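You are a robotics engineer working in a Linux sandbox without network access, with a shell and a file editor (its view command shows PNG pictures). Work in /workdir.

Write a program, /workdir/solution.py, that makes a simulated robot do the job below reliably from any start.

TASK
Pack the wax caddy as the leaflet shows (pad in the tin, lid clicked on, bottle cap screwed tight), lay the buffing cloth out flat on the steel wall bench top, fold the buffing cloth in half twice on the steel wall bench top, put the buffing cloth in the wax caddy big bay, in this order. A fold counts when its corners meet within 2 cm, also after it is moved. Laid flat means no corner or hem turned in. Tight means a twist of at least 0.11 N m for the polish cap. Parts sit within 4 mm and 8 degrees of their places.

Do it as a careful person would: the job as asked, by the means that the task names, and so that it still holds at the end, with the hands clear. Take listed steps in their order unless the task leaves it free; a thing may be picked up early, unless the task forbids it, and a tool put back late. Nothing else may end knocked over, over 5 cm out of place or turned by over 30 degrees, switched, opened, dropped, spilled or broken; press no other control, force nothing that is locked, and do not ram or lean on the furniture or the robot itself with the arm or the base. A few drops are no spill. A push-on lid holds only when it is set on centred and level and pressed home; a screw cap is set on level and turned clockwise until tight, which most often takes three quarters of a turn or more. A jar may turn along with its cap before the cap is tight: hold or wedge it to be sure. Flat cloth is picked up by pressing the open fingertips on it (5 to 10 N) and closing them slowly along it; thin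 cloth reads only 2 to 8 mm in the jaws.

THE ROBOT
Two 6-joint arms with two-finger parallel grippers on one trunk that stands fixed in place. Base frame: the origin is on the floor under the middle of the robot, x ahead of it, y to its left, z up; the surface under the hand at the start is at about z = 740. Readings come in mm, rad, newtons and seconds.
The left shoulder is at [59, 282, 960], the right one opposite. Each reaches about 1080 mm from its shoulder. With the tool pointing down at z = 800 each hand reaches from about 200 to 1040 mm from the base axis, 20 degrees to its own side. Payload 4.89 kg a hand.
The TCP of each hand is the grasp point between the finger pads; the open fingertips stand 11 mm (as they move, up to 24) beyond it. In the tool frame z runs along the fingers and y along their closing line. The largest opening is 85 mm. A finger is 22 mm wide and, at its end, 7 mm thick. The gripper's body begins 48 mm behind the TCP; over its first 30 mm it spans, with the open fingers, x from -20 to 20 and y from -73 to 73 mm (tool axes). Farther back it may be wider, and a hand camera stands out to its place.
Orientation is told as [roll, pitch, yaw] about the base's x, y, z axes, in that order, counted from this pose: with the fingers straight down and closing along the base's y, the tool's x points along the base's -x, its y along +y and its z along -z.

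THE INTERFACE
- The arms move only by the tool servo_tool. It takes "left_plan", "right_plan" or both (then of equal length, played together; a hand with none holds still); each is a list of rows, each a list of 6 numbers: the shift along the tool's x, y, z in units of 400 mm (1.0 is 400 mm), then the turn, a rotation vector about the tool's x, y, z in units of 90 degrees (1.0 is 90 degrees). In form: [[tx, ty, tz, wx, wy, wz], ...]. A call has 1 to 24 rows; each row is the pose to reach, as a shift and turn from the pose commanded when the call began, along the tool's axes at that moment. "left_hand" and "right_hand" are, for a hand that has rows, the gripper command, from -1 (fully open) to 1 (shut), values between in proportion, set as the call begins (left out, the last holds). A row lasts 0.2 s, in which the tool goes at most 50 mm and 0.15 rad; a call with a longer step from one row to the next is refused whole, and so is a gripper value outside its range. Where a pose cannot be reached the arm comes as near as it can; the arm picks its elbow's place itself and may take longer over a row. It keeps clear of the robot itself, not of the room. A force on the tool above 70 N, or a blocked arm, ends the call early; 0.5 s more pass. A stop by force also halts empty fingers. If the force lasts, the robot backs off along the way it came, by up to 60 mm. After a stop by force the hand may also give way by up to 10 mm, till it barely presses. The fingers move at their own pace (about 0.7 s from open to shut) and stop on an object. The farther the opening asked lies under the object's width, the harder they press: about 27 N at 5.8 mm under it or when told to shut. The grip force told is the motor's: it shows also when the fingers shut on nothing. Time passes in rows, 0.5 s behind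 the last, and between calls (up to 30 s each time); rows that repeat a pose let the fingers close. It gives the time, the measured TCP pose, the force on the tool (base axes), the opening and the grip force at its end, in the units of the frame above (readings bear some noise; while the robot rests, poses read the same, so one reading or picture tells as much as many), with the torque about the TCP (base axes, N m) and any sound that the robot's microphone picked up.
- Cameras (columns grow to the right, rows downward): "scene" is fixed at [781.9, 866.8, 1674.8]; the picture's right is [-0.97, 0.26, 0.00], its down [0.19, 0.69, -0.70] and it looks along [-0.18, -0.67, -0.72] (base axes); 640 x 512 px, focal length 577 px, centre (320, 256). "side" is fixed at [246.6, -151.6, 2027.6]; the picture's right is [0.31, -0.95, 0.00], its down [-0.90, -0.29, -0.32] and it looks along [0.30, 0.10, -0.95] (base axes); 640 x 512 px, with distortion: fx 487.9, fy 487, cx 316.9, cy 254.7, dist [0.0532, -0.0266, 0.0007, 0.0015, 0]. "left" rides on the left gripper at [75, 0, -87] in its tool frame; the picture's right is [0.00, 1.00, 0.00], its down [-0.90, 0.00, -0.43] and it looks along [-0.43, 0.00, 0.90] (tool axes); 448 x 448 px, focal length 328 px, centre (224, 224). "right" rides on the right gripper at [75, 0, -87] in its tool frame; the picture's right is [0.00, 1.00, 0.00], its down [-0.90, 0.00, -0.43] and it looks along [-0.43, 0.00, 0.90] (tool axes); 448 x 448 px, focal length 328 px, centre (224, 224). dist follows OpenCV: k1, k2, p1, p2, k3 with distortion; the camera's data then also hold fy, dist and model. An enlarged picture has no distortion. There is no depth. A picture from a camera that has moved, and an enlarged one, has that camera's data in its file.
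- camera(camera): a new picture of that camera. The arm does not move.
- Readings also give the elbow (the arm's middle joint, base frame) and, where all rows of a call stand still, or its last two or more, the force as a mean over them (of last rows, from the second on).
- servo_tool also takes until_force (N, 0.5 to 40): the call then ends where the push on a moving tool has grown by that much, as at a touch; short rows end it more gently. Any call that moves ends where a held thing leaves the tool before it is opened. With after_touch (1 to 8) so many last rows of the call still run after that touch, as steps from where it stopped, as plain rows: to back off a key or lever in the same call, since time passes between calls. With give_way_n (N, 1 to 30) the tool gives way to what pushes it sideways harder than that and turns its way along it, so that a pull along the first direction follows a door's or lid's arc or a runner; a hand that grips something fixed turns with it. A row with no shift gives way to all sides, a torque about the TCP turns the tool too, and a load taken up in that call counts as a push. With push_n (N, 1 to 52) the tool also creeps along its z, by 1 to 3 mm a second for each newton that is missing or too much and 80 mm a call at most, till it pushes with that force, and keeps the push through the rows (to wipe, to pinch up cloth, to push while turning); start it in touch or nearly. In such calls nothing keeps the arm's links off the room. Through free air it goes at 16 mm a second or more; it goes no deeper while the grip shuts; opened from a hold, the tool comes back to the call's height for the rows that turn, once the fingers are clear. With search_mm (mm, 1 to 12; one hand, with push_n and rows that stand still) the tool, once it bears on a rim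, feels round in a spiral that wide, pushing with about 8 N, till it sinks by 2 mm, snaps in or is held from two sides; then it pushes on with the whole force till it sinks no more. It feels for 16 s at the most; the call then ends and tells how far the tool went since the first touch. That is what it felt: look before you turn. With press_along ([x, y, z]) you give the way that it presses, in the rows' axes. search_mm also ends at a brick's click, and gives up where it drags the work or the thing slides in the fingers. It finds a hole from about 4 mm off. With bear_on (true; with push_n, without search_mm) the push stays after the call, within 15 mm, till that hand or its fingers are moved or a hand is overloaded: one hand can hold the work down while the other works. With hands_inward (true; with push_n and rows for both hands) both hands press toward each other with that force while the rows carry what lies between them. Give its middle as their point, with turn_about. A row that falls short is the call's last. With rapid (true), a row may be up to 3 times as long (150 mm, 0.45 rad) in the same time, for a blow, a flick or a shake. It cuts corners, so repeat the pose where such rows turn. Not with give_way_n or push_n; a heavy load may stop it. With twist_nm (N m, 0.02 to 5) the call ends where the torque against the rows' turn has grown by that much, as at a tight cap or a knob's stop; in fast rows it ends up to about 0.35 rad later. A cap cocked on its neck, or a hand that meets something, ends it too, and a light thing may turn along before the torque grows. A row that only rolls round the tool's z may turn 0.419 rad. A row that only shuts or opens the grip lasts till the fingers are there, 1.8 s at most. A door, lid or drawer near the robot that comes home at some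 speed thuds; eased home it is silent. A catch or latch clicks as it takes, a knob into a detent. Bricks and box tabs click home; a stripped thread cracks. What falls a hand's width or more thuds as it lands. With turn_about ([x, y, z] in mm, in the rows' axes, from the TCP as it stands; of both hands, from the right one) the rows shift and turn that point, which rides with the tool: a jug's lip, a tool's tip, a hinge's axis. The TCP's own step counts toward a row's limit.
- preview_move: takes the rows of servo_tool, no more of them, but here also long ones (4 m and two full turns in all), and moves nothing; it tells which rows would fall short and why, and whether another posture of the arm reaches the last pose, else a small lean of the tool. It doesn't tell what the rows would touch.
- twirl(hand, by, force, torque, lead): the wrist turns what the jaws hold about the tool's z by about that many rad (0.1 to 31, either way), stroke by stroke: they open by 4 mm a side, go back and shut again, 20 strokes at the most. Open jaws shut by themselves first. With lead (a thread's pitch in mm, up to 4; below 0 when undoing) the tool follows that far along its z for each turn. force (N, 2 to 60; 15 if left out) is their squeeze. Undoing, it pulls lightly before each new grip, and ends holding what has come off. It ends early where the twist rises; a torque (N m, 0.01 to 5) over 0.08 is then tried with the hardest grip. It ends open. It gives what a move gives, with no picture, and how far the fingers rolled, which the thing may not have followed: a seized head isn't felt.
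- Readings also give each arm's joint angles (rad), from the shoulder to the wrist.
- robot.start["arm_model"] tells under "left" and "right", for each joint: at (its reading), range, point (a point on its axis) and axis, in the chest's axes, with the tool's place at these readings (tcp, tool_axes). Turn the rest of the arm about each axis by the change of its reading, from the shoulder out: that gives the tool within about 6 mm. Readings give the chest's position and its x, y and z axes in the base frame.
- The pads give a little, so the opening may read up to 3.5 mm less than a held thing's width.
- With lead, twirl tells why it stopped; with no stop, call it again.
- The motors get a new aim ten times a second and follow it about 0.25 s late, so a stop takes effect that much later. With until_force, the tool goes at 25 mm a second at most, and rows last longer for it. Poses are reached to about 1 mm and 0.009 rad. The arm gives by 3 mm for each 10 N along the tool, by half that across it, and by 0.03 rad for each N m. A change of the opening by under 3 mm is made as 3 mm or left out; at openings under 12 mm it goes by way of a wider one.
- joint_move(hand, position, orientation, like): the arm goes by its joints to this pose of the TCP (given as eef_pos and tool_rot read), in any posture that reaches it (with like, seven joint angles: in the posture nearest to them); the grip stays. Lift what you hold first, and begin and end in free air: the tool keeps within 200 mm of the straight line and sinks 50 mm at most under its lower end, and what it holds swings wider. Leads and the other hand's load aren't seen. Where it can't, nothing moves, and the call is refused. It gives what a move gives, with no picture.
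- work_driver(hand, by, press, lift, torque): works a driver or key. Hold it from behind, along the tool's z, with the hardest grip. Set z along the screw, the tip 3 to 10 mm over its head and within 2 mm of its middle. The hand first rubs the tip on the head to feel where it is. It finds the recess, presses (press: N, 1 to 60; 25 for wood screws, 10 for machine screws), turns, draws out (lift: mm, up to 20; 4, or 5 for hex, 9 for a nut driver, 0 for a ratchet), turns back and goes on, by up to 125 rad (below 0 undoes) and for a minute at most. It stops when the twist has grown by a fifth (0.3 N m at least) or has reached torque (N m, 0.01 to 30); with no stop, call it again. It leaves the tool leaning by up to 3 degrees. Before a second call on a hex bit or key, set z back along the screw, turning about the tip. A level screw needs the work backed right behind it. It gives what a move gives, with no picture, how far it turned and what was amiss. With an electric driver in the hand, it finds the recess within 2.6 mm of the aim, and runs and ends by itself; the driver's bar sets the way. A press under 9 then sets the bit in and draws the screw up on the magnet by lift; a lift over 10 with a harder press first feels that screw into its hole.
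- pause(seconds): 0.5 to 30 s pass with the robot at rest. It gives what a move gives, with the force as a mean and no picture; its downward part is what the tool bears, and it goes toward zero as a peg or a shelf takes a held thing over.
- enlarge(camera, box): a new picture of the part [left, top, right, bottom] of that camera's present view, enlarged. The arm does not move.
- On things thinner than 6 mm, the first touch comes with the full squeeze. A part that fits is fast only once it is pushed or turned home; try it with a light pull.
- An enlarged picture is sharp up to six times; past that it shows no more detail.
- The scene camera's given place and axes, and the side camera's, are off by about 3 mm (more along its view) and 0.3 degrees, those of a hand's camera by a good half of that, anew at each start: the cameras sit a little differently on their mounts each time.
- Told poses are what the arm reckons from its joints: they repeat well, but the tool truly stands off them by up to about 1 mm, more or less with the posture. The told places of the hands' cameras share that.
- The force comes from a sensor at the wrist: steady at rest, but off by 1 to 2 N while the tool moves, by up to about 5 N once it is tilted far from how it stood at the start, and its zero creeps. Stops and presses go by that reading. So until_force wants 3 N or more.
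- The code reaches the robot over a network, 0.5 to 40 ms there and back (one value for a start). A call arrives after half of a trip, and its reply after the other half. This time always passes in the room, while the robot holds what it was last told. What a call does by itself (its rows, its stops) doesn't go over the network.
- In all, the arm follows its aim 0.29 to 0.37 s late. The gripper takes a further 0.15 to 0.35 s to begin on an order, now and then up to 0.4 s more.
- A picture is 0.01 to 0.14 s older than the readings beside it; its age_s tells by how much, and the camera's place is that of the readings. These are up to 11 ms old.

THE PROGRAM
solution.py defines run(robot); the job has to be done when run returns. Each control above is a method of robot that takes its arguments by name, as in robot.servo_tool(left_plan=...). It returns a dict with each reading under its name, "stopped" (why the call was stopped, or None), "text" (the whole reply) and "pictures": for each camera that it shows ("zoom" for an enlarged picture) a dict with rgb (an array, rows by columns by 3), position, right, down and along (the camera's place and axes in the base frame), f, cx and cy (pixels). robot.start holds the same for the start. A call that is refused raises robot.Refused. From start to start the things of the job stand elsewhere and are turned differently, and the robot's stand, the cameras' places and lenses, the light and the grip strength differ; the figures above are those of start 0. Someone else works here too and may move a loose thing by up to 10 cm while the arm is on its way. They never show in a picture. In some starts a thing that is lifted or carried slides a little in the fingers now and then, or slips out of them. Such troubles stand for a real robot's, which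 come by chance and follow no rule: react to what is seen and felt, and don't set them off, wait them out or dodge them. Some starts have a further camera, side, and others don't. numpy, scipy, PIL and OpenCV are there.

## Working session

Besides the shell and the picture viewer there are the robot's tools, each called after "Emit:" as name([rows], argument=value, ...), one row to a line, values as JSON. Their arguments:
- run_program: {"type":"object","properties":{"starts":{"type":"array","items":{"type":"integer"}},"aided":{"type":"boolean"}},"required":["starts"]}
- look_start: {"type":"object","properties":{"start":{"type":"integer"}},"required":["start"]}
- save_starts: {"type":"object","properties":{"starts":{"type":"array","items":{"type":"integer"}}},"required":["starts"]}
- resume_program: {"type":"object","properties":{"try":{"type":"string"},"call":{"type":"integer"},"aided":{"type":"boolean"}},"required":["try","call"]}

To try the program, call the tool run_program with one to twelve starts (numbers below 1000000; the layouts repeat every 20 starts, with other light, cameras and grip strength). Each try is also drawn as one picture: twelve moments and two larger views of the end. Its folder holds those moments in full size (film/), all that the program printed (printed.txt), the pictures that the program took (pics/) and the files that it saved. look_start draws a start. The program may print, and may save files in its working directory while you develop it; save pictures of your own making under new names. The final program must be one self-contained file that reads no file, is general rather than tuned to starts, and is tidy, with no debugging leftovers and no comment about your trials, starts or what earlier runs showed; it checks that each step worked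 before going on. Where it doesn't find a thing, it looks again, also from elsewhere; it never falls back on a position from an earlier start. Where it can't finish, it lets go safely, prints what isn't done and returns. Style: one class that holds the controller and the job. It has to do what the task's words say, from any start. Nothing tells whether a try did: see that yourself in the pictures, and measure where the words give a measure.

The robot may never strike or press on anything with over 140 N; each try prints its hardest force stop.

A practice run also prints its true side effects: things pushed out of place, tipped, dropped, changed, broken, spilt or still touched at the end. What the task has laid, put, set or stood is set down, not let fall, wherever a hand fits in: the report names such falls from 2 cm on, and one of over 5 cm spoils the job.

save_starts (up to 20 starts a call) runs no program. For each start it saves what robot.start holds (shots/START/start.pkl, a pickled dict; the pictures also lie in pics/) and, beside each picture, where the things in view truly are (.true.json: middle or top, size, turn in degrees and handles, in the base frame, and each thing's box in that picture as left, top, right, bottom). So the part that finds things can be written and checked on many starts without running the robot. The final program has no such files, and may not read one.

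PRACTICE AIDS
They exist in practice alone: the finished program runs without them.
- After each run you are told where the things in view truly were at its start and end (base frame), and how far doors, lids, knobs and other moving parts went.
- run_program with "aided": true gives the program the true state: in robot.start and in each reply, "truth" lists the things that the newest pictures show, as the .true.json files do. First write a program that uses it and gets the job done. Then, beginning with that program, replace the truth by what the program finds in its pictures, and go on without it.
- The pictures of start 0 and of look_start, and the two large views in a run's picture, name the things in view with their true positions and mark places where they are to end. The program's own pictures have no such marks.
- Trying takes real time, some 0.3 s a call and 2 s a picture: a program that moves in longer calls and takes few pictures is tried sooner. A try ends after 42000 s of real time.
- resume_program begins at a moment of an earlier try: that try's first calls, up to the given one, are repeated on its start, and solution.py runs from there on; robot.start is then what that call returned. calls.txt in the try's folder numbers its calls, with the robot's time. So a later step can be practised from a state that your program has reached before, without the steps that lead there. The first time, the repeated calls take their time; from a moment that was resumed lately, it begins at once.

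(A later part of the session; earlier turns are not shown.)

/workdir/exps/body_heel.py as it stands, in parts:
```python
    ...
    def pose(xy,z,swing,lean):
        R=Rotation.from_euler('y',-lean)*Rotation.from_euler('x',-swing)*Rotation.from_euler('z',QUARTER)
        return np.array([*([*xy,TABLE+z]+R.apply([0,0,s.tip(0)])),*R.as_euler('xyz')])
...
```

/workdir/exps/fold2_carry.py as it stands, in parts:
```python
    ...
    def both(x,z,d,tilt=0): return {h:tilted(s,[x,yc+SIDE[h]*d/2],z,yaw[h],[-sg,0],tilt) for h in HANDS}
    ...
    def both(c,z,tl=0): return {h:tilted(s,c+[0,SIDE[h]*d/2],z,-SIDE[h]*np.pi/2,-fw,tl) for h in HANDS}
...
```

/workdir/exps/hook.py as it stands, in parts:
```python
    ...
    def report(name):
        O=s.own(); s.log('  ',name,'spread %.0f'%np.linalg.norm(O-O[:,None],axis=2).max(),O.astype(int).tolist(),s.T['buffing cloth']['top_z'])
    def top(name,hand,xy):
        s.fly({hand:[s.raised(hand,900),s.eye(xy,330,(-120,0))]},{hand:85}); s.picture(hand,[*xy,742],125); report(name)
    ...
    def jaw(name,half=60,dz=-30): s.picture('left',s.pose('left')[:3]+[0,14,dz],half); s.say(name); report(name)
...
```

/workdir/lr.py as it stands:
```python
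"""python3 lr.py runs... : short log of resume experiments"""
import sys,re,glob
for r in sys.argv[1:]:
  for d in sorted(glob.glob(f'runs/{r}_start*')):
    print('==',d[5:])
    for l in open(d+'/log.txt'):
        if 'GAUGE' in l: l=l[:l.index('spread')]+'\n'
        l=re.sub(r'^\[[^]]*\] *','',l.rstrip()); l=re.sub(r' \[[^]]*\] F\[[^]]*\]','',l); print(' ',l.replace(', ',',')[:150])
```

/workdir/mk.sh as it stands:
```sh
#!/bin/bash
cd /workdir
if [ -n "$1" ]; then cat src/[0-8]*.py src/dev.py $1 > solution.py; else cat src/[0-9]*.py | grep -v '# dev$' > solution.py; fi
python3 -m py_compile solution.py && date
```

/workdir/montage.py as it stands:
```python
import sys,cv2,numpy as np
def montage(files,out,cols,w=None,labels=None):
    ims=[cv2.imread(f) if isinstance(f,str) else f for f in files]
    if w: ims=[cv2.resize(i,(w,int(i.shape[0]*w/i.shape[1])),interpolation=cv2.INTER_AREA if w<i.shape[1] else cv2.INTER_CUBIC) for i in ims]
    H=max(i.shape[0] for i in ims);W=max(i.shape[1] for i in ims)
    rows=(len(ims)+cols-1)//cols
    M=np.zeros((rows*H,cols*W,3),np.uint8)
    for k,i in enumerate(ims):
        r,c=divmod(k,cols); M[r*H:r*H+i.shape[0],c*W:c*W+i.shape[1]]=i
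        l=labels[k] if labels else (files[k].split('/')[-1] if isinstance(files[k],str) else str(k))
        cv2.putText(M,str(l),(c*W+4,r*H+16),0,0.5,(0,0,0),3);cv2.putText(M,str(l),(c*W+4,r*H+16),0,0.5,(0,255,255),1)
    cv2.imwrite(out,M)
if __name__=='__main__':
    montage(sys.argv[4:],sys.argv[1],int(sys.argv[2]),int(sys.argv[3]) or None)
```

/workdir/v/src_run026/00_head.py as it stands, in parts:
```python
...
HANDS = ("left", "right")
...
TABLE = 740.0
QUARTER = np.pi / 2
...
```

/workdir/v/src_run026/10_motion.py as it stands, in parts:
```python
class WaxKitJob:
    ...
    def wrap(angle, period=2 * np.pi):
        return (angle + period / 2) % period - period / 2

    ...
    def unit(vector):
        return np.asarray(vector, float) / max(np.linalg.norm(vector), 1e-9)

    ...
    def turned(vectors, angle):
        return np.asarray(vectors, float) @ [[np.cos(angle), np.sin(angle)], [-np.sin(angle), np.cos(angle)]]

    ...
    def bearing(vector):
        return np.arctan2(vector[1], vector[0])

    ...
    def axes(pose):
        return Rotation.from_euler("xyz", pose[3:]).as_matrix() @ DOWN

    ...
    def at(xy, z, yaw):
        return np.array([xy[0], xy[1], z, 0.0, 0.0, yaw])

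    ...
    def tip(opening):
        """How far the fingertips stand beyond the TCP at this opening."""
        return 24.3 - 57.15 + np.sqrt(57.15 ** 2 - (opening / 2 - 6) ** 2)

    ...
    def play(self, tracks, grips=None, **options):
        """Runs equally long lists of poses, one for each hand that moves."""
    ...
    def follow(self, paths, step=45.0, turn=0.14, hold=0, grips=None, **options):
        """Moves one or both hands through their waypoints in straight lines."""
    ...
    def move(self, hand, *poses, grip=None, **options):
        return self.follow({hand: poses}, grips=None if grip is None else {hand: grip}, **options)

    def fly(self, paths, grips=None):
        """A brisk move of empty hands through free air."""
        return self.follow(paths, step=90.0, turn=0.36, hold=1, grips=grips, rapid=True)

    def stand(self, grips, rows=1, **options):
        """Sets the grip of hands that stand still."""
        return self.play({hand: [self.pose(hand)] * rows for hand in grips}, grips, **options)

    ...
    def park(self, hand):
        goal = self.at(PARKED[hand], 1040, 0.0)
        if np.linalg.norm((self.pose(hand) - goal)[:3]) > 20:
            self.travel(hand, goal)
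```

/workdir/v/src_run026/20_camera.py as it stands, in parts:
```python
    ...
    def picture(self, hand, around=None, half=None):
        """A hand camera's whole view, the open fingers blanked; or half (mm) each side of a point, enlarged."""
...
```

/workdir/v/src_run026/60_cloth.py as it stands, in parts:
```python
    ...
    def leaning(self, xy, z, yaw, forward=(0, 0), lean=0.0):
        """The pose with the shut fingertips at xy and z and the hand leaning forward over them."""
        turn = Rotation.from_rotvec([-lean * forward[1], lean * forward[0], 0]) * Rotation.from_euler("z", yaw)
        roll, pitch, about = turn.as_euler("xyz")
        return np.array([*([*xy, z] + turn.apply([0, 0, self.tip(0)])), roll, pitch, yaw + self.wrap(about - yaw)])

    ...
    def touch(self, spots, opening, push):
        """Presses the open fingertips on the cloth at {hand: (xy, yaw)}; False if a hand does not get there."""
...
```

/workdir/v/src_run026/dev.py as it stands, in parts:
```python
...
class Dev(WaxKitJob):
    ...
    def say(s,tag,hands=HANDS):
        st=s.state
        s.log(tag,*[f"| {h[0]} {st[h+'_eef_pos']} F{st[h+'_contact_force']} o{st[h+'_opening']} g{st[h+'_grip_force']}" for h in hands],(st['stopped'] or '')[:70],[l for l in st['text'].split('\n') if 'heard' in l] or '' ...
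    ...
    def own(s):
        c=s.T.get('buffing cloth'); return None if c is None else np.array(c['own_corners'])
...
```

```bash
cd /workdir && cat exps/body_hook.py; cat exps/body_f.py; ls runs/033*/ runs/032*/; python3 lr.py 033
```

```text
    report('start')
    left,right=mids[0],mids[2]; along=s.unit(left-right); turn=s.wrap(s.bearing(along)-QUARTER); yaws=(-QUARTER,QUARTER)
    ends=left-g('il',16)*along,right+g('ir',10)*along; spots={h:(xy,turn+y) for h,xy,y in zip(HANDS,ends,yaws)}
    N=g('n',7); stages=g('st',[(36,14),(52,16),(56,18)])
    def hook(P,tilt,roll,op,turn=0.):
        R=Rotation.from_euler('z',turn)*Rotation.from_euler('x',-tilt)*Rotation.from_euler('z',roll)
        return np.array([*(np.asarray(P)+R.apply([0,-op/2,s.tip(op)])),*R.as_euler('xyz')])
    def see(name): 
        p=s.pose('left'); s.picture('left',p[:3]+s.axes(p)@[0,8,15],60); s.say(name); report(name)
    for i,(wide,narrow) in enumerate(stages):
        if i==0: s.touch(spots,wide,N)
        else:
            s.follow({h:[s.at(xy,TABLE+10+s.tip(stages[i-1][1]),y)] for h,(xy,y) in spots.items()},step=12); s.stand(both(wide))
            s.follow({h:[s.at(xy,TABLE+4+s.tip(wide),y)] for h,(xy,y) in spots.items()},step=12); s.stand(both(wide),rows=3,push_n=N)
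        s.stand(both(narrow),rows=2,push_n=N)
    jaw('gathered',45,-20); apex=s.T['buffing cloth']['top_z']-TABLE
    s.follow({h:[s.at(xy,TABLE+(8 if h=='left' else g('hr',12))+s.tip(0),y)] for h,(xy,y) in spots.items()},step=12); s.stand({'left':30,'right':0}); d=apex+3-g('hr',12)
    T=g('tilt',.87); G=g('g',60); Z=TABLE+g('z',7.5); D=g('d',20)
    s.move('left',s.at(spots['left'][0],830,spots['left'][1])); s.fly({'left':[hook([*(left+50*along),Z+50],T,0,G,turn)]},{'left':G})
    s.move('left',hook([*(left+15*along),Z],T,0,G,turn),step=25); see('before')
    s.move('left',hook([*(left-D*along),Z],T,0,G,turn),step=8); see('in')
    s.move('left',hook([*(left-D*along),Z+10],T,0,34,turn),grip=34,step=5); see('half')
    s.move('left',hook([*(left-D*along),Z+18],T,0,0,turn),grip=0,step=5,hold=3); see('clamped')
    W=np.linalg.norm(left-D*along-ends[1])-g('slack',2); T2=g('t2',1.15); hang=148.5-d; L=g('lean',.6); y=s.work[1]
    def pair(x,z,th,y=y,tilt=T2,turn=0.):
        up=np.array([np.sin(th),0,np.cos(th)])
        return {'left':hook(np.array([x,y+W/2,TABLE+z])+(d-11)*up-[0,0,10/np.tan(tilt)],tilt,th*g('over',1.),0,turn),'right':s.leaning([x,y-W/2],TABLE+z,QUARTER+turn,(1,0),L*th/QUARTER)}
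    def go(way,**k): P=[pair(*w) for w in way]; s.follow({h:[p[h] for p in P] for h in HANDS},**k)
    mid=(left-D*along+ends[1])/2; x0=s.work[0]-g('x0',200); sk=g('sk',8)
    go([(mid[0],hang+25,0,mid[1],T2,turn),(x0,hang+25,0)],step=25); see('hung'); peek('hung',np.array([x0,y,810]),120)
    go([(x0+25,hang-sk,0),(x0+100,hang-sk-8,.3),(x0+185,.45*hang,1.),(x0+185+hang-45,25,1.4),(x0+185+hang-20,g('zend',17),QUARTER)],step=20); see('laid')
    s.stand({'left':12,'right':24}); p=s.pose('right'); off=np.array([*(-(d+6)*s.axes(p)[:,2]),0,0,0]); q=s.pose('left')
    s.follow({'right':[p+off,p+off+[0,0,60,0,0,0]],'left':[q+[0,35,4,0,0,0],q+[0,60,70,0,0,0]]},step=15); s.park('right'); top('FOLD2','left',np.array([x0+165+hang-50,y]))
    report('start')
    left,right=mids[0],mids[2]; along=s.unit(left-right); turn=s.wrap(s.bearing(along)-QUARTER); yaws=(-QUARTER,QUARTER)
    ends=left-g('il',16)*along,right+g('ir',10)*along; spots={h:(xy,turn+y) for h,xy,y in zip(HANDS,ends,yaws)}; W=np.linalg.norm(ends[0]-ends[1])+1
    N=g('n',7); stages=g('st',[(36,14),(52,14)])
    for i,(wide,narrow) in enumerate(stages):
        if i==0: s.touch(spots,wide,N)
        else:
            s.follow({h:[s.at(xy,TABLE+10+s.tip(stages[i-1][1]),y)] for h,(xy,y) in spots.items()},step=12); s.stand(both(wide))
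            s.follow({h:[s.at(xy,TABLE+4+s.tip(wide),y)] for h,(xy,y) in spots.items()},step=12); s.stand(both(wide),rows=3,push_n=N); jaw('pressed',45,-20)
        s.stand(both(narrow),rows=2,push_n=N); jaw('stage%d'%i,45,-20)
    if narrow: s.follow({h:[s.at(xy,TABLE+g('h',5)+s.tip(0),y)] for h,(xy,y) in spots.items()},step=12); s.stand(both(0)); jaw('shut',45,-20)
    hang=g('hang',116); L=g('lean',.8); fw=np.array([-1.,0]); last=s.work-20*fw+g('more',70)*fw; B=hang+110+g('more',70)
    at=lambda back,z,lean=0:(last-back*fw,TABLE+z,0.,yaws,fw,lean)
    s.abreast([(np.mean(ends,0),TABLE+hang+25,turn,yaws),at(B,hang+25)],W,step=25); jaw('hung')
    sk=g('sk',8)
    s.abreast([at(B-25,hang-sk),at(B-110,hang-sk-8,.2*L),at(hang-20,.45*hang,.7*L),at(25,25,L),at(0,12,L)],W,step=20); jaw('laid')
    s.stand(both(24)); off=38*np.array([-np.sin(L),0,np.cos(L),0,0,0])
    s.follow({h:[s.pose(h)+off+[0,0,up,0,0,0] for up in (0,60)] for h in HANDS},step=20); s.park('right'); top('FOLD2','left',last+[45,0])
runs/032_start60/:
calls.txt
film
film.png
log.txt
p001_jaw_stage0.json
p001_jaw_stage0.png
p002_jaw_pressed.json
p002_jaw_pressed.png
p003_jaw_stage1.json
p003_jaw_stage1.png
p004_jaw_shut.json
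p004_jaw_shut.png
p005_jaw_hung.json
p005_jaw_hung.png
p006_jaw_laid.json
p006_jaw_laid.png
p007_top_FOLD2.json
p007_top_FOLD2.png
pics
printed.txt
solution.py

runs/033_start60/:
calls.txt
film
film.png
log.txt
p001_jaw_gathered.json
p001_jaw_gathered.png
p002_see_before.json
p002_see_before.png
p003_see_in.json
p003_see_in.png
p004_see_half.json
p004_see_half.png
p005_see_clamped.json
p005_see_clamped.png
p006_see_hung.json
p006_see_hung.png
p007_hung.png
p008_see_laid.json
p008_see_laid.png
p009_top_FOLD2.json
p009_top_FOLD2.png
pics
printed.txt
solution.py
== 033_start60
  VAR n=7
  start spread 296 [[412,84,741],[707,87,743],[708,88,752],[418,87,743]] 752.0
  gathered | l o18.2 g1.2 | r o16.0 g0.9
  gathered spread 221 [[451,81,741],[672,79,741],[667,85,747],[459,83,743]] 785.0
  before | l o60.2 g0.0 | r o3.2 g33.8
  before spread 228 [[446,80,741],[674,79,742],[668,84,752],[455,83,743]] 785.0
  in | l o60.2 g0.1 | r o3.2 g34.0
  in spread 229 [[447,77,741],[676,76,742],[671,81,748],[456,79,743]] 784.0
  half | l o33.9 g0.0 | r o3.2 g34.5
  half spread 230 [[446,78,741],[676,76,742],[670,81,742],[456,79,743]] 785.0
  clamped | l o3.2 g34.0 | r o3.2 g33.8
  clamped spread 227 [[443,77,741],[670,80,741],[660,87,741],[450,78,743]] 784.0
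  hung | l o3.2 g33.2 | r o3.2 g33.7
  hung spread 66 [[333,80,763],[384,95,797],[373,101,811],[326,85,769]] 912.0
  hung spread 68 [[336,80,763],[387,94,797],[374,100,811],[326,84,769]] 912.0
  laid | l o3.2 g33.7 | r o3.2 g33.8
  laid spread 52 [[541,94,749],[571,100,756],[588,105,769],[543,90,751]] 792.0
  FOLD2 spread 49 [[547,115,741],[568,134,741],[579,152,741],[553,115,744]] 768.0
```

```bash
cd /workdir && python3 montage.py m1.png 4 1400 runs/032_start60/p00[1-4]*.png runs/033_start60/p00[1-4]*.png; python3 lr.py 032
```

```text
== 032_start60
  VAR n=7
  start spread 296 [[412,84,741],[707,87,743],[708,88,752],[418,87,743]] 752.0
  stage0 | l o14.1 g0.7 | r o12.8 g1.0
  stage0 spread 273 [[425,86,741],[697,87,742],[698,88,751],[432,89,743]] 757.0
  pressed | l o51.8 g1.0 | r o52.5 g2.0
  pressed spread 283 [[419,86,741],[701,86,743],[702,86,752],[425,89,743]] 757.0
  stage1 | l o14.1 g0.4 | r o11.5 g0.8
  stage1 spread 246 [[438,88,741],[684,85,743],[684,86,752],[445,90,743]] 771.0
  shut | l o3.2 g33.4 | r o3.5 g33.6
  shut spread 237 [[441,88,741],[678,85,742],[678,85,752],[449,90,743]] 770.0
  hung | l o3.2 g34.3 | r o3.5 g33.7
  hung spread 42 [[792,68,748],[807,83,761],[826,87,765],[790,85,767]] 908.0
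  laid | l o3.2 g33.8 | r o3.5 g34.0
  laid spread 26 [[644,71,741],[636,81,743],[632,84,754],[623,86,741]] 772.0
  FOLD2 spread 26 [[645,71,741],[637,81,744],[632,84,755],[624,86,741]] 761.0
```

View /workdir/m1.png

```text
read_image /workdir/m1.png failed: ret.returncode=1, ret.stderr=b'convert: the picture is 5600x2800 pixels; each side may be at most 4096\n'
```

```bash
cd /workdir && python3 montage.py m1.png 4 380 runs/032_start60/p00[1-4]*.png runs/033_start60/p00[1-4]*.png
```

```text
(no output)
```

View /workdir/m1.png

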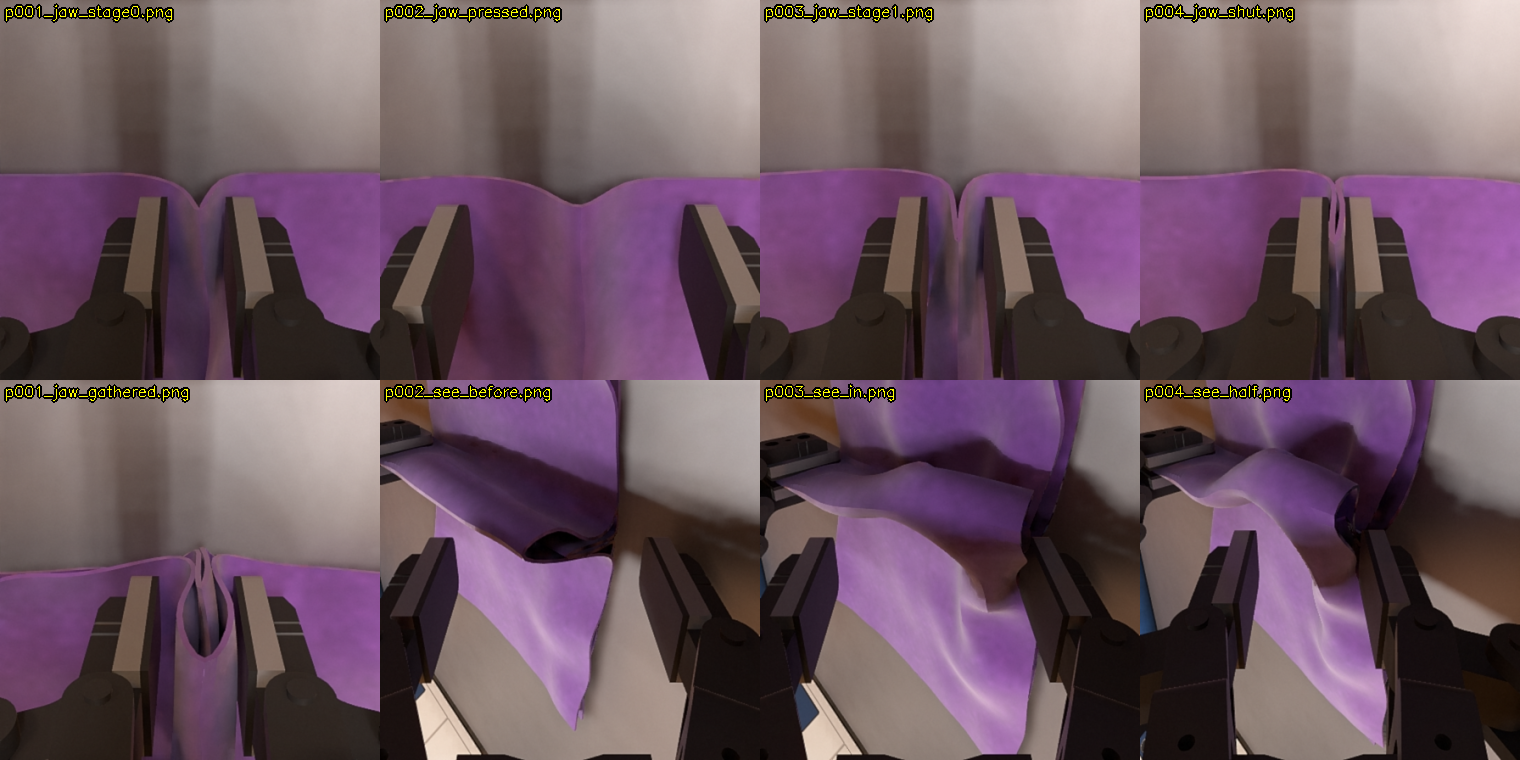

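```bash
cd /workdir && cat > exps/body_hook.py <<'EOF'
    report('start')
    left,right=mids[0],mids[2]; along=s.unit(left-right); turn=s.wrap(s.bearing(along)-QUARTER); yaws=(-QUARTER,QUARTER)
    ends=left-g('il',14)*along,right+g('ir',10)*along; spots={h:(xy,turn+y) for h,xy,y in zip(HANDS,ends,yaws)}
    N=g('n',7); stages=g('st',[(36,14),(76,46),(80,58)])
    def hook(P,tilt,roll,op,turn=0.):
        R=Rotation.from_euler('z',turn)*Rotation.from_euler('x',-tilt)*Rotation.from_euler('z',roll)
        return np.array([*(np.asarray(P)+R.apply([0,-op/2,s.tip(op)])),*R.as_euler('xyz')])
    def see(name): 
        p=s.pose('left'); s.picture('left',p[:3]+s.axes(p)@[0,8,15],60); s.say(name); report(name)
    for i,(wide,narrow) in enumerate(stages):
        if i==0: s.touch(spots,wide,N)
        else:
            s.follow({h:[s.at(xy,TABLE+10+s.tip(stages[i-1][1]),y)] for h,(xy,y) in spots.items()},step=12); s.stand(both(wide))
            s.follow({h:[s.at(xy,TABLE+4+s.tip(wide),y)] for h,(xy,y) in spots.items()},step=12); s.stand(both(wide),rows=3,push_n=N)
        s.stand(both(narrow),rows=2,push_n=N)
    jaw('gathered',45,-20); apex=s.T['buffing cloth']['top_z']-TABLE; hr=apex-g('d',18)
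    s.follow({h:[s.at(xy,TABLE+(8 if h=='left' else hr)+s.tip(0),y)] for h,(xy,y) in spots.items()},step=12); s.stand({'right':0}); d=apex+5-hr
    T=g('tilt',.87); G=g('g',70); Z=TABLE+g('z',7.5); D=g('D',22); T2=g('t2',1.15)
    s.move('left',s.at(spots['left'][0],840,spots['left'][1])); s.fly({'left':[hook([*(left+50*along),Z+50],T,0,G,turn)]},{'left':G})
    s.move('left',hook([*(left+15*along),Z+10],T,0,G,turn),step=25); see('before')
    s.move('left',hook([*(left+0*along),Z+4],T,0,G,turn),hook([*(left-D*along),Z],T,0,G,turn),step=8); see('in')
    Z2=TABLE+apex-8
    s.move('left',hook([*(left-D*along),Z2],T2,0,G,turn),step=8,turn=.07); see('up')
    for op in (44,20,0): s.move('left',hook([*(left-D*along),Z2],T2,0,op,turn),grip=op,step=5)
    s.stand({'left':0}); see('clamped')
    W=np.linalg.norm(left-D*along-ends[1])-g('slack',2); hang=148.5-d; L=g('lean',.6); y=s.work[1]
    def pair(x,z,th,y=y,tilt=T2,turn=0.):
        up=np.array([np.sin(th),0,np.cos(th)])
        return {'left':hook(np.array([x,y+W/2,TABLE+z])+(d-11)*up-[0,0,10/np.tan(tilt)],tilt,th*g('over',1.),0,turn),'right':s.leaning([x,y-W/2],TABLE+z,QUARTER+turn,(1,0),L*th/QUARTER)}
    def go(way,**k): P=[pair(*w) for w in way]; s.follow({h:[p[h] for p in P] for h in HANDS},**k)
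    mid=(left-D*along+ends[1])/2; x0=s.work[0]-g('x0',200); sk=g('sk',8)
    go([(mid[0],hang+25,0,mid[1],T2,turn),(x0,hang+25,0)],step=25); see('hung')
    go([(x0+25,hang-sk,0),(x0+100,hang-sk-8,.3),(x0+185,.45*hang,1.),(x0+185+hang-45,25,1.4),(x0+185+hang-20,g('zend',17),QUARTER)],step=20); see('laid')
    s.stand({'left':16}); q=s.pose('left'); s.move('left',q+[0,35,3,0,0,0],q+[0,60,70,0,0,0],step=12); see('out')
    s.stand({'right':24}); p=s.pose('right'); off=np.array([*(-(d+6)*s.axes(p)[:,2]),0,0,0])
    s.follow({'right':[p+off,p+off+[0,0,60,0,0,0]]},step=15); s.park('right'); top('FOLD2','left',np.array([x0+165+hang-50,y]))
EOF
cat exps/head.py exps/body_hook.py > exps/hook.py; ./mk.sh exps/hook.py; echo "n=7" > variants.txt
```

```text
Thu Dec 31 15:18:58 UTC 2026
```

Emit:
resume_program(try="026_start60", call=335, aided=true)

```text
start 60: the program ran to its end; ended at 584 s after 43 calls; force stops 0; side effects: none; picture: runs/034_start60/film.png
truly, at the start (base frame, mm): paste wax tin middle [597.0, 390.0, 759.0], turned 129.0 degrees; polish bottle middle [530.0, 265.0, 784.0], turned 117.0 degrees; detail brush middle [672.0, 163.0, 778.0], turned -102.0 degrees; applicator pad middle [622.0, -25.0, 748.0], turned 128.0 degrees; wax tin lid middle [555.0, 167.0, 752.0], turned 110.0 degrees; polish cap middle [729.0, 4.0, 748.0], turned -41.0 degrees; buffing cloth middle [817.0, 313.0, 755.0], its own corners [[843.0, 354.0, 741.0], [905.0, 299.0, 758.0], [734.0, 218.0, 742.0], [780.0, 389.0, 741.0]], 30% lying open; steel wall bench top top [680.0, -45.0, 740.0], turned -90.0 degrees; wax caddy big bay top [691.0, -380.0, 744.0], turned -90.0 degrees; wax caddy middle [730.0, -380.0, 755.0], turned -90.0 degrees;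 leaflet middle [936.0, -19.0, 873.0], turned -93.0 degrees
truly, at the end (base frame, mm): paste wax tin middle [838.0, -312.0, 763.0], turned -96.0 degrees; polish bottle middle [839.0, -391.0, 788.0], turned 119.0 degrees; detail brush middle [838.0, -456.0, 782.0], turned -102.0 degrees; wax tin lid middle [838.0, -312.0, 786.0], turned -175.0 degrees; polish cap middle [839.0, -391.0, 831.0], turned 15.0 degrees; buffing cloth middle [607.0, 15.0, 747.0], its own corners [[528.0, 81.0, 742.0], [535.0, 79.0, 741.0], [613.0, 84.0, 741.0], [535.0, 82.0, 744.0]], 26% lying open; steel wall bench top top [680.0, -45.0, 740.0], turned -90.0 degrees; wax caddy big bay top [690.0, -381.0, 744.0], turned -90.0 degrees; leaflet middle [936.0, -19.0, 873.0], turned -93.0 degrees
```

```bash
cd /workdir; python3 lr.py 034; python3 montage.py m1.png 5 330 runs/034_start60/p0*.png
```

```text
== 034_start60
  VAR n=7
  start spread 296 [[412,84,741],[707,87,743],[708,88,752],[418,87,743]] 752.0
  gathered | l o57.3 g1.5 | r o58.2 g1.0
  gathered spread 238 [[440,81,741],[678,83,742],[675,86,752],[450,84,743]] 783.0
  before | l o70.7 g0.1 | r o3.5 g33.9
  before spread 235 [[441,86,741],[676,85,742],[673,87,753],[451,88,743]] 782.0
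  in | l o70.7 g0.1 | r o3.5 g33.4
  in spread 237 [[441,83,741],[678,81,742],[675,84,749],[451,85,743]] 782.0
  up | l o70.7 g0.1 | r o3.5 g33.7
  up spread 238 [[440,83,741],[678,81,743],[675,83,751],[450,85,743]] 795.0
  clamped | l o2.6 g9.5 | r o3.5 g33.5
  clamped spread 238 [[440,84,741],[678,81,741],[677,83,750],[449,85,743]] 782.0
  hung | l o2.6 g9.5 | r o3.5 g33.7
  hung spread 89 [[339,79,764],[364,81,764],[425,84,788],[338,83,769]] 910.0
  laid | l o2.6 g9.3 | r o3.5 g33.7
  laid spread 83 [[535,86,742],[543,83,741],[618,83,741],[544,86,744]] 776.0
  out | l o16.3 g0.1 | r o3.5 g34.0
  out spread 85 [[528,81,742],[535,79,741],[613,84,741],[535,82,744]] 777.0
  FOLD2 spread 85 [[528,81,742],[535,79,741],[613,84,741],[535,82,744]] 767.0
```

View /workdir/m1.png

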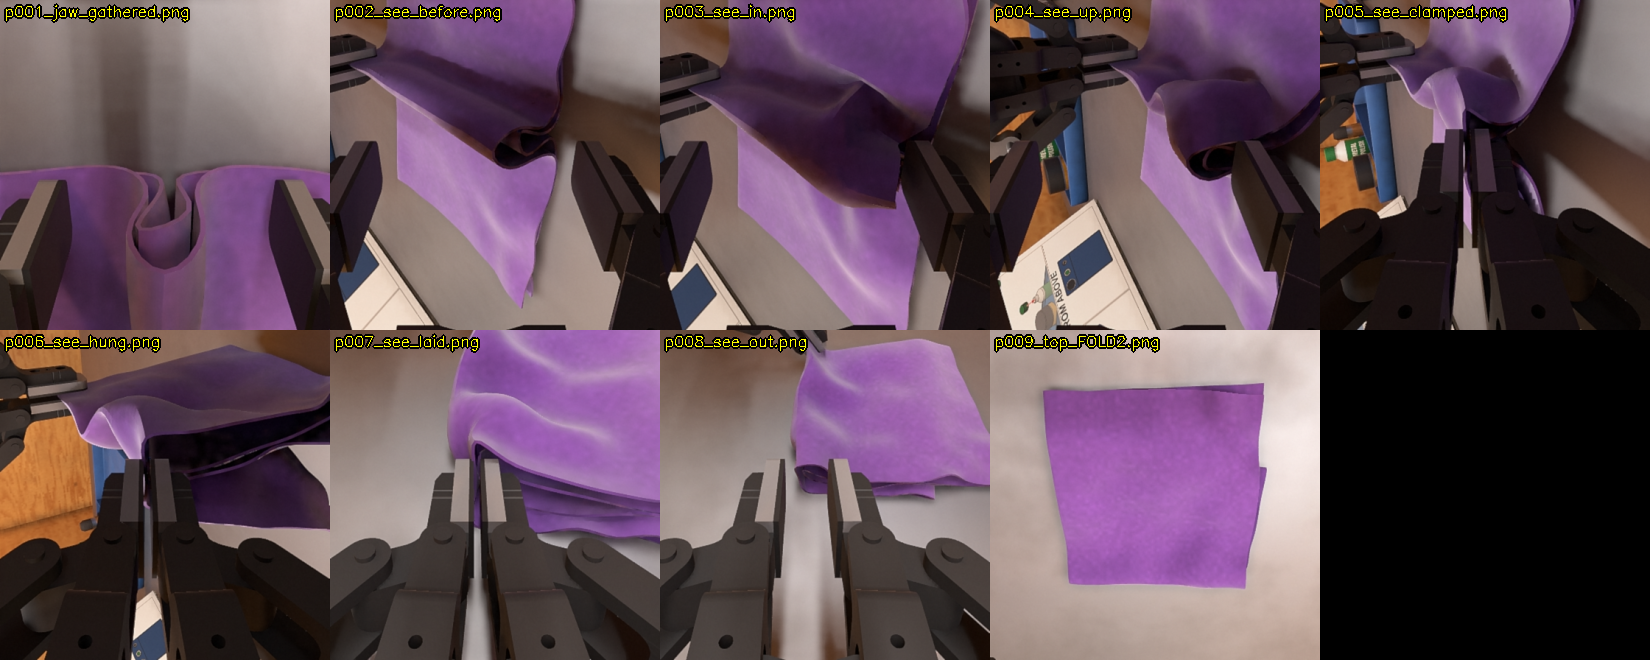

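```bash
cd /workdir
cat > exps/body_base.py <<'EOF'
    report('start')
    left,right=mids[0],mids[2]; along=s.unit(left-right); turn=s.wrap(s.bearing(along)-QUARTER); yaws=(-QUARTER,QUARTER)
    left=left+[g('bias',0),0]; right=right+[g('bias',0),0]
    ends=left-g('il',14)*along,right+g('ir',10)*along; spots={h:(xy,turn+y) for h,xy,y in zip(HANDS,ends,yaws)}
    N=g('n',7); stages=g('st',[(36,14),(76,30),(74,30)]); T=g('tilt',1.12); D=g('D',13); Z=g('z',14)
    def blade(xy,z,turn=0.,lean=0.,op=0):
        R=Rotation.from_euler('z',turn)*Rotation.from_euler('y',lean)*Rotation.from_euler('x',-T)*Rotation.from_euler('z',QUARTER)
        return np.array([*([*xy,TABLE+z]+R.apply([0,0,s.tip(op)])),*R.as_euler('xyz')])
    def see(name): 
        p=s.pose('left'); s.picture('left',p[:3]+s.axes(p)@[8,0,25],55); s.say(name); report(name)
    for i,(wide,narrow) in enumerate(stages):
        if i==0: s.touch(spots,wide,N)
        else:
            s.follow({h:[s.at(xy,TABLE+10+s.tip(stages[i-1][1]),y)] for h,(xy,y) in spots.items()},step=12); s.stand(both(wide))
            s.follow({h:[s.at(xy,TABLE+4+s.tip(wide),y)] for h,(xy,y) in spots.items()},step=12); s.stand(both(wide),rows=3,push_n=N)
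        s.stand(both(narrow),rows=2,push_n=N)
    jaw('gathered',45,-20); O=s.own(); hang=(O[:,0].max()-O[:,0].min())/2-6
    s.follow({h:[s.at(xy,TABLE+8+s.tip(0),y)] for h,(xy,y) in spots.items()},step=12); s.stand({'left':50,'right':0})
    s.move('left',s.at(spots['left'][0],850,spots['left'][1]),s.at(left+40*along,850,spots['left'][1])); s.fly({'left':[blade(left+60*along,70,turn)]},{'left':44})
    s.move('left',blade(left+20*along,Z+8,turn),step=25); see('before')
    s.move('left',blade(left-D*along,Z,turn),step=10); s.stand({'left':0}); see('clamped')
    W=np.linalg.norm(left-D*along-ends[1])-g('slack',0); L=g('lean',.6); y=s.work[1]
    def pair(x,z,lean,y=y,turn=0.):
        a=s.turned([0,W/2],turn); d=Z-8
        return {'left':blade([x+a[0]+d*np.sin(lean),y+a[1]],z+d*np.cos(lean),turn,lean),'right':s.leaning([x-a[0],y-a[1]],TABLE+z,QUARTER+turn,(1,0),lean)}
    def go(way,**k): P=[pair(*w) for w in way]; s.follow({h:[p[h] for p in P] for h in HANDS},**k)
    mid=(left-D*along+ends[1])/2; x0=s.work[0]-g('x0',170); sk=g('sk',8)
    go([(mid[0],hang+25,0,mid[1],turn),(x0,hang+25,0)],step=25); see('hung')
    x1=x0+g('run',110); xe=x1+hang+45
    go([(x0+25,hang-sk,0),(x1,hang-sk-8,.2*L),(x1+65,.45*hang,.7*L),(xe-25,25,L),(xe,g('zend',14),L)],step=20); see('laid')
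    s.stand(both(30)); q=s.pose('left'); p=s.pose('right'); off=np.array([*(-45*s.axes(p)[:,2]),0,0,0])
    s.follow({'left':[q+[0,35,6,0,0,0],q+[0,60,70,0,0,0]],'right':[p+[0,-30,3,0,0,0],p+[0,-35,70,0,0,0]]},step=12); see('out')
    s.park('right'); top('FOLD2','left',np.array([xe-35,y]))
EOF
cat exps/head.py exps/body_base.py > exps/base.py; ./mk.sh exps/base.py; echo "n=7" > variants.txt
```

```text
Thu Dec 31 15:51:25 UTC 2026
```

Emit:
resume_program(try="026_start60", call=335, aided=true)

```text
start 60: the program ran to its end; ended at 582 s after 36 calls; force stops 0; side effects: none; picture: runs/035_start60/film.png
truly, at the start (base frame, mm): paste wax tin middle [597.0, 390.0, 759.0], turned 129.0 degrees; polish bottle middle [530.0, 265.0, 784.0], turned 117.0 degrees; detail brush middle [672.0, 163.0, 778.0], turned -102.0 degrees; applicator pad middle [622.0, -25.0, 748.0], turned 128.0 degrees; wax tin lid middle [555.0, 167.0, 752.0], turned 110.0 degrees; polish cap middle [729.0, 4.0, 748.0], turned -41.0 degrees; buffing cloth middle [817.0, 313.0, 755.0], its own corners [[843.0, 354.0, 741.0], [905.0, 299.0, 758.0], [734.0, 218.0, 742.0], [780.0, 389.0, 741.0]], 30% lying open; steel wall bench top top [680.0, -45.0, 740.0], turned -90.0 degrees; wax caddy big bay top [691.0, -380.0, 744.0], turned -90.0 degrees; wax caddy middle [730.0, -380.0, 755.0], turned -90.0 degrees; leaflet middle [936.0, -19.0, 873.0], turned -93.0 degrees
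truly, at the end (base frame, mm): paste wax tin middle [838.0, -312.0, 763.0], turned -96.0 degrees; polish bottle middle [839.0, -391.0, 788.0], turned 119.0 degrees; detail brush middle [838.0, -456.0, 782.0], turned -102.0 degrees; wax tin lid middle [838.0, -312.0, 786.0], turned -175.0 degrees; polish cap middle [839.0, -391.0, 831.0], turned 15.0 degrees; buffing cloth middle [620.0, 11.0, 744.0], its own corners [[535.0, 72.0, 741.0], [547.0, 74.0, 741.0], [556.0, 79.0, 741.0], [551.0, 77.0, 747.0]], 26% lying open; steel wall bench top top [680.0, -45.0, 740.0], turned -90.0 degrees; wax caddy big bay top [690.0, -381.0, 744.0], turned -90.0 degrees; leaflet middle [936.0, -19.0, 873.0], turned -93.0 degrees
```

```bash
cd /workdir; python3 lr.py 035; python3 montage.py m1.png 4 360 runs/035_start60/p0*.png
```

```text
== 035_start60
  VAR n=7
  start spread 296 [[412,84,741],[707,87,743],[708,88,752],[418,87,743]] 752.0
  gathered | l o28.8 g1.8 | r o29.4 g1.3
  gathered spread 196 [[462,83,741],[658,84,742],[656,87,749],[471,86,743]] 790.0
  before | l o44.2 g0.1 | r o3.2 g33.9
  before spread 216 [[455,74,741],[671,67,742],[669,69,752],[464,77,743]] 795.0
  clamped | l o5.8 g4.0 | r o3.2 g33.4
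  clamped spread 194 [[459,78,741],[653,82,742],[650,85,746],[473,83,743]] 795.0
  hung | l o4.5 g34.3 | r o3.2 g33.6
  hung spread 25 [[396,71,747],[402,77,757],[412,81,764],[390,79,766]] 907.0
  laid | l o4.5 g33.5 | r o3.2 g34.1
  laid spread 21 [[536,72,741],[547,74,741],[556,79,741],[552,77,747]] 798.0
  out | l o30.4 g0.0 | r o30.1 g0.1
  out spread 22 [[535,72,741],[547,74,741],[556,79,741],[551,77,747]] 759.0
  FOLD2 spread 22 [[535,72,741],[547,74,741],[556,79,741],[551,77,747]] 759.0
```

View /workdir/m1.png

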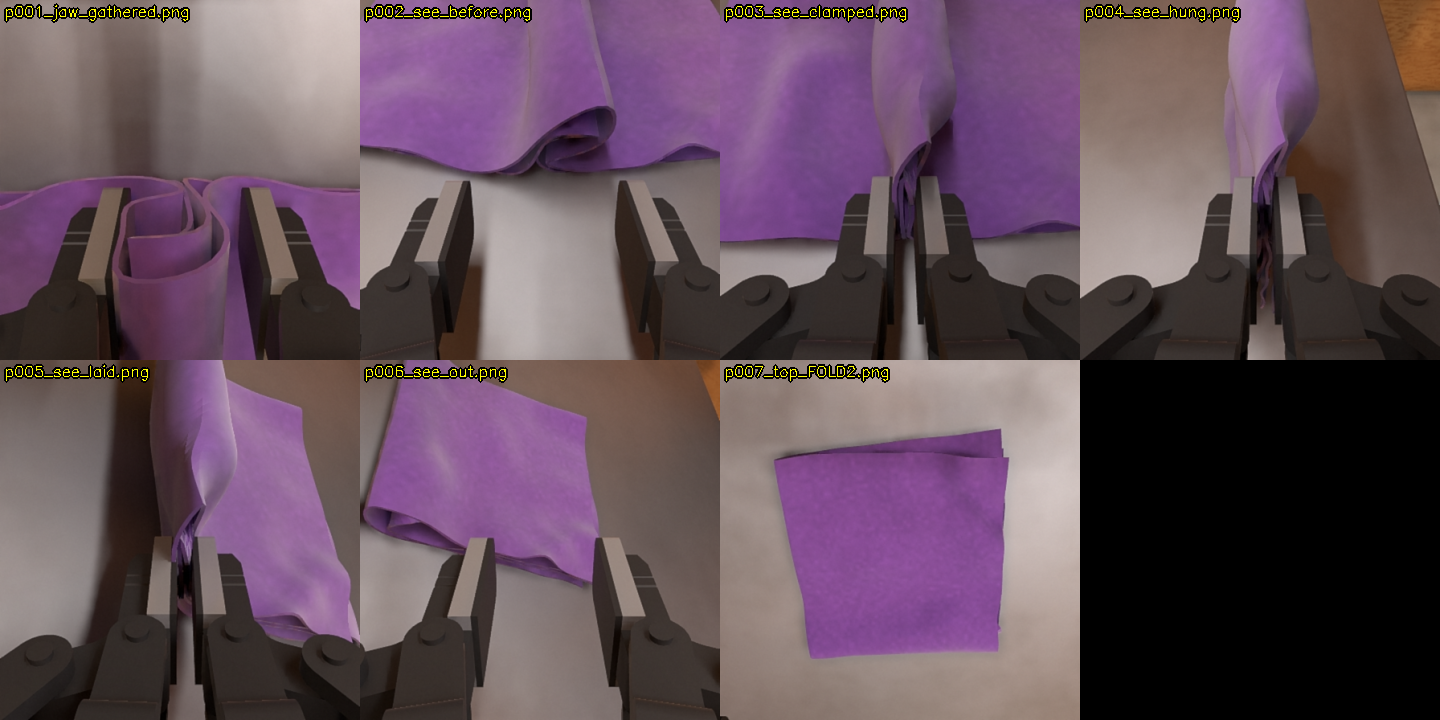

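```bash
cd /workdir && grep -h GAUGE runs/019_start*/log.txt runs/026_start*/log.txt | awk '{ $1="";$2=""; print }' | grep -E 'size \[(29|30|31)[0-9]\.[0-9]? +1[45]' | cut -c1-150
```

```text
  GAUGE p273 size [301.8 152.5] spread 297 [[710, 80, 741], [708, 88, 741], [413, 83, 744], [413, 85, 742]] mid [[558.4, 91.0], [409.8, 11.7], [557.9,
  GAUGE p66 size [302.7 151.9] spread 297 [[712, 127, 744], [416, 124, 741], [415, 126, 745], [710, 127, 746]] mid [[563.4, 131.4], [414.5, 53.9], [56
  GAUGE p67 size [302.3 152. ] spread 300 [[708, 86, 745], [703, 82, 744], [408, 82, 741], [409, 87, 744]] mid [[558.7, 90.0], [409.2, 13.9], [557.7, 
  GAUGE p81 size [303.9 151.6] spread 299 [[681, 85, 741], [384, 84, 741], [382, 88, 743], [676, 86, 751]] mid [[529.8, 88.5], [381.6, 13.1], [532.4, 
  GAUGE p117 size [302.5 150. ] spread 297 [[713, 89, 742], [710, 84, 741], [416, 84, 741], [418, 88, 746]] mid [[565.2, 87.3], [417.1, 13.6], [564.8,
  GAUGE p85 size [300.9 152.7] spread 299 [[624, 177, 742], [327, 175, 742], [325, 181, 744], [620, 180, 746]] mid [[472.6, 181.8], [325.7, 105.7], [4
  GAUGE p110 size [301.2 149.9] spread 297 [[680, 82, 744], [386, 84, 741], [384, 86, 742], [681, 89, 747]] mid [[533.1, 88.0], [386.3, 11.7], [535.4,
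  GAUGE p74 size [304.8 152.2] spread 300 [[714, 85, 741], [418, 77, 741], [414, 84, 741], [708, 86, 743]] mid [[564.6, 89.0], [413.9, 13.4], [566.4, 
  GAUGE p61 size [302. 152.] spread 301 [[413, 84, 741], [419, 85, 743], [714, 88, 741], [709, 83, 741]] mid [[562.9, 90.5], [415.0, 12.2], [563.9, -5
  GAUGE p85 size [300.9 152.2] spread 296 [[311, 121, 741], [604, 127, 743], [607, 132, 745], [312, 130, 744]] mid [[461.0, 133.6], [312.8, 56.4], [46
  GAUGE p70 size [306.7 151.6] spread 301 [[656, 72, 741], [650, 86, 741], [355, 89, 743], [363, 83, 743]] mid [[501.5, 89.5], [353.5, 14.8], [502.6, 
  GAUGE p79 size [302. 152.8] spread 296 [[412, 84, 741], [707, 87, 743], [708, 88, 752], [418, 87, 743]] mid [[562.0, 90.0], [413.5, 11.9], [561.9, -
```

```bash
cd /workdir && python3 - <<'EOF'
t=open('exps/body_base.py').read()
a=t.index("    for i,(wide,narrow)"); b=t.index("    W=np.linalg")
t=t[:a]+'''    def mark(name): s.picture('left',s.pose('left')[:3]+[0,14,-20],45); s.say(name); report(name)
    for i,(wide,narrow) in enumerate(stages):
        if i==0: s.touch(spots,wide,N)
        else:
            s.follow({h:[s.at(xy,TABLE+10+s.tip(stages[i-1][1]),y)] for h,(xy,y) in spots.items()},step=12); s.stand(both(wide))
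            s.follow({h:[s.at(xy,TABLE+4+s.tip(wide),y)] for h,(xy,y) in spots.items()},step=12); s.stand(both(wide),rows=3,push_n=N)
        s.stand(both(narrow),rows=2,push_n=N); mark('stage%d'%i)
    G=g('G',56)
    s.follow({h:[s.at(xy,TABLE+8+s.tip(0),y)] for h,(xy,y) in spots.items()},step=12); s.stand(both(G))
    s.move('right',s.at(spots['right'][0],TABLE-3+s.tip(G),spots['right'][1]),step=2.5,until_force=3)
    s.move('left',s.at(spots['left'][0],850,spots['left'][1]),s.at(left+40*along,850,spots['left'][1])); s.fly({'left':[blade(left+60*along,70,turn)]})
    s.move('left',blade(left+20*along,Z+8,turn,0,G),blade(left-D*along,Z+2,turn,0,G),step=20)
    s.move('left',blade(left-D*along,5,turn,0,G),step=2.5,until_force=3); see('before')
    s.play({'left':[s.pose('left')]*4,'right':[s.pose('right')+[0,0,z,0,0,0] for z in (0,1,2,2.5)]},both(0)); s.stand(both(0)); see('clamped')
    O=s.own(); hang=(O[:,0].max()-O[:,0].min())/2-2
'''+t[b:].replace("d=Z-8","d=10")
t=t.replace("[(36,14),(76,30),(74,30)]","[(36,14),(76,30)]")
open('exps/body_base2.py','w').write(t)
EOF
cat exps/head.py exps/body_base2.py > exps/base2.py; ./mk.sh exps/base2.py; echo "D=15" > variants.txt
```

```text
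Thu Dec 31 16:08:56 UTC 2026
```

Emit:
resume_program(try="026_start60", call=335, aided=true)

```text
start 60: the program ran to its end; ended at 576 s after 34 calls; force stops 0; side effects: none; picture: runs/036_start60/film.png
truly, at the start (base frame, mm): paste wax tin middle [597.0, 390.0, 759.0], turned 129.0 degrees; polish bottle middle [530.0, 265.0, 784.0], turned 117.0 degrees; detail brush middle [672.0, 163.0, 778.0], turned -102.0 degrees; applicator pad middle [622.0, -25.0, 748.0], turned 128.0 degrees; wax tin lid middle [555.0, 167.0, 752.0], turned 110.0 degrees; polish cap middle [729.0, 4.0, 748.0], turned -41.0 degrees; buffing cloth middle [817.0, 313.0, 755.0], its own corners [[843.0, 354.0, 741.0], [905.0, 299.0, 758.0], [734.0, 218.0, 742.0], [780.0, 389.0, 741.0]], 30% lying open; steel wall bench top top [680.0, -45.0, 740.0], turned -90.0 degrees; wax caddy big bay top [691.0, -380.0, 744.0], turned -90.0 degrees; wax caddy middle [730.0, -380.0, 755.0], turned -90.0 degrees; leaflet middle [936.0, -19.0, 873.0], turned -93.0 degrees
truly, at the end (base frame, mm): paste wax tin middle [838.0, -312.0, 763.0], turned -96.0 degrees; polish bottle middle [839.0, -391.0, 788.0], turned 119.0 degrees; detail brush middle [838.0, -456.0, 782.0], turned -102.0 degrees; wax tin lid middle [838.0, -312.0, 786.0], turned -175.0 degrees; polish cap middle [839.0, -391.0, 831.0], turned 15.0 degrees; buffing cloth middle [626.0, 12.0, 744.0], its own corners [[534.0, 62.0, 741.0], [556.0, 79.0, 741.0], [567.0, 86.0, 741.0], [550.0, 72.0, 745.0]], 27% lying open; steel wall bench top top [680.0, -45.0, 740.0], turned -90.0 degrees; wax caddy big bay top [690.0, -381.0, 744.0], turned -90.0 degrees; leaflet middle [936.0, -19.0,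 873.0], turned -93.0 degrees
```

```bash
cd /workdir; python3 lr.py 036; python3 montage.py m1.png 4 360 runs/036_start60/p0*.png
```

```text
== 036_start60
  VAR D=15
  start spread 296 [[412,84,741],[707,87,743],[708,88,752],[418,87,743]] 752.0
  stage0 | l o14.1 g0.8 | r o13.4 g0.5
  stage0 spread 273 [[425,87,741],[697,87,742],[698,88,751],[432,89,743]] 757.0
  stage1 | l o29.4 g0.6 | r o28.5 g1.3
  stage1 spread 239 [[442,86,741],[680,85,742],[681,86,750],[449,88,743]] 774.0
  before | l o56.3 g0.2 | r o56.3 g0.1
  before spread 241 [[439,85,741],[679,86,742],[680,86,753],[446,87,743]] 773.0
  clamped | l o6.1 g23.5 | r o3.5 g33.9
  clamped spread 207 [[449,69,741],[655,84,741],[650,88,747],[458,73,743]] 790.0
  hung | l o3.8 g33.7 | r o3.5 g33.9
  hung spread 46 [[399,59,745],[405,78,767],[416,86,778],[391,70,762]] 913.0
  laid | l o3.8 g34.0 | r o3.2 g33.5
  laid spread 41 [[534,61,741],[556,79,741],[567,86,741],[549,71,745]] 796.0
  out | l o30.1 g0.0 | r o30.4 g0.2
  out spread 41 [[534,62,741],[556,79,741],[567,86,741],[550,72,745]] 756.0
  FOLD2 spread 41 [[534,62,741],[556,79,741],[567,86,741],[550,72,745]] 756.0
```

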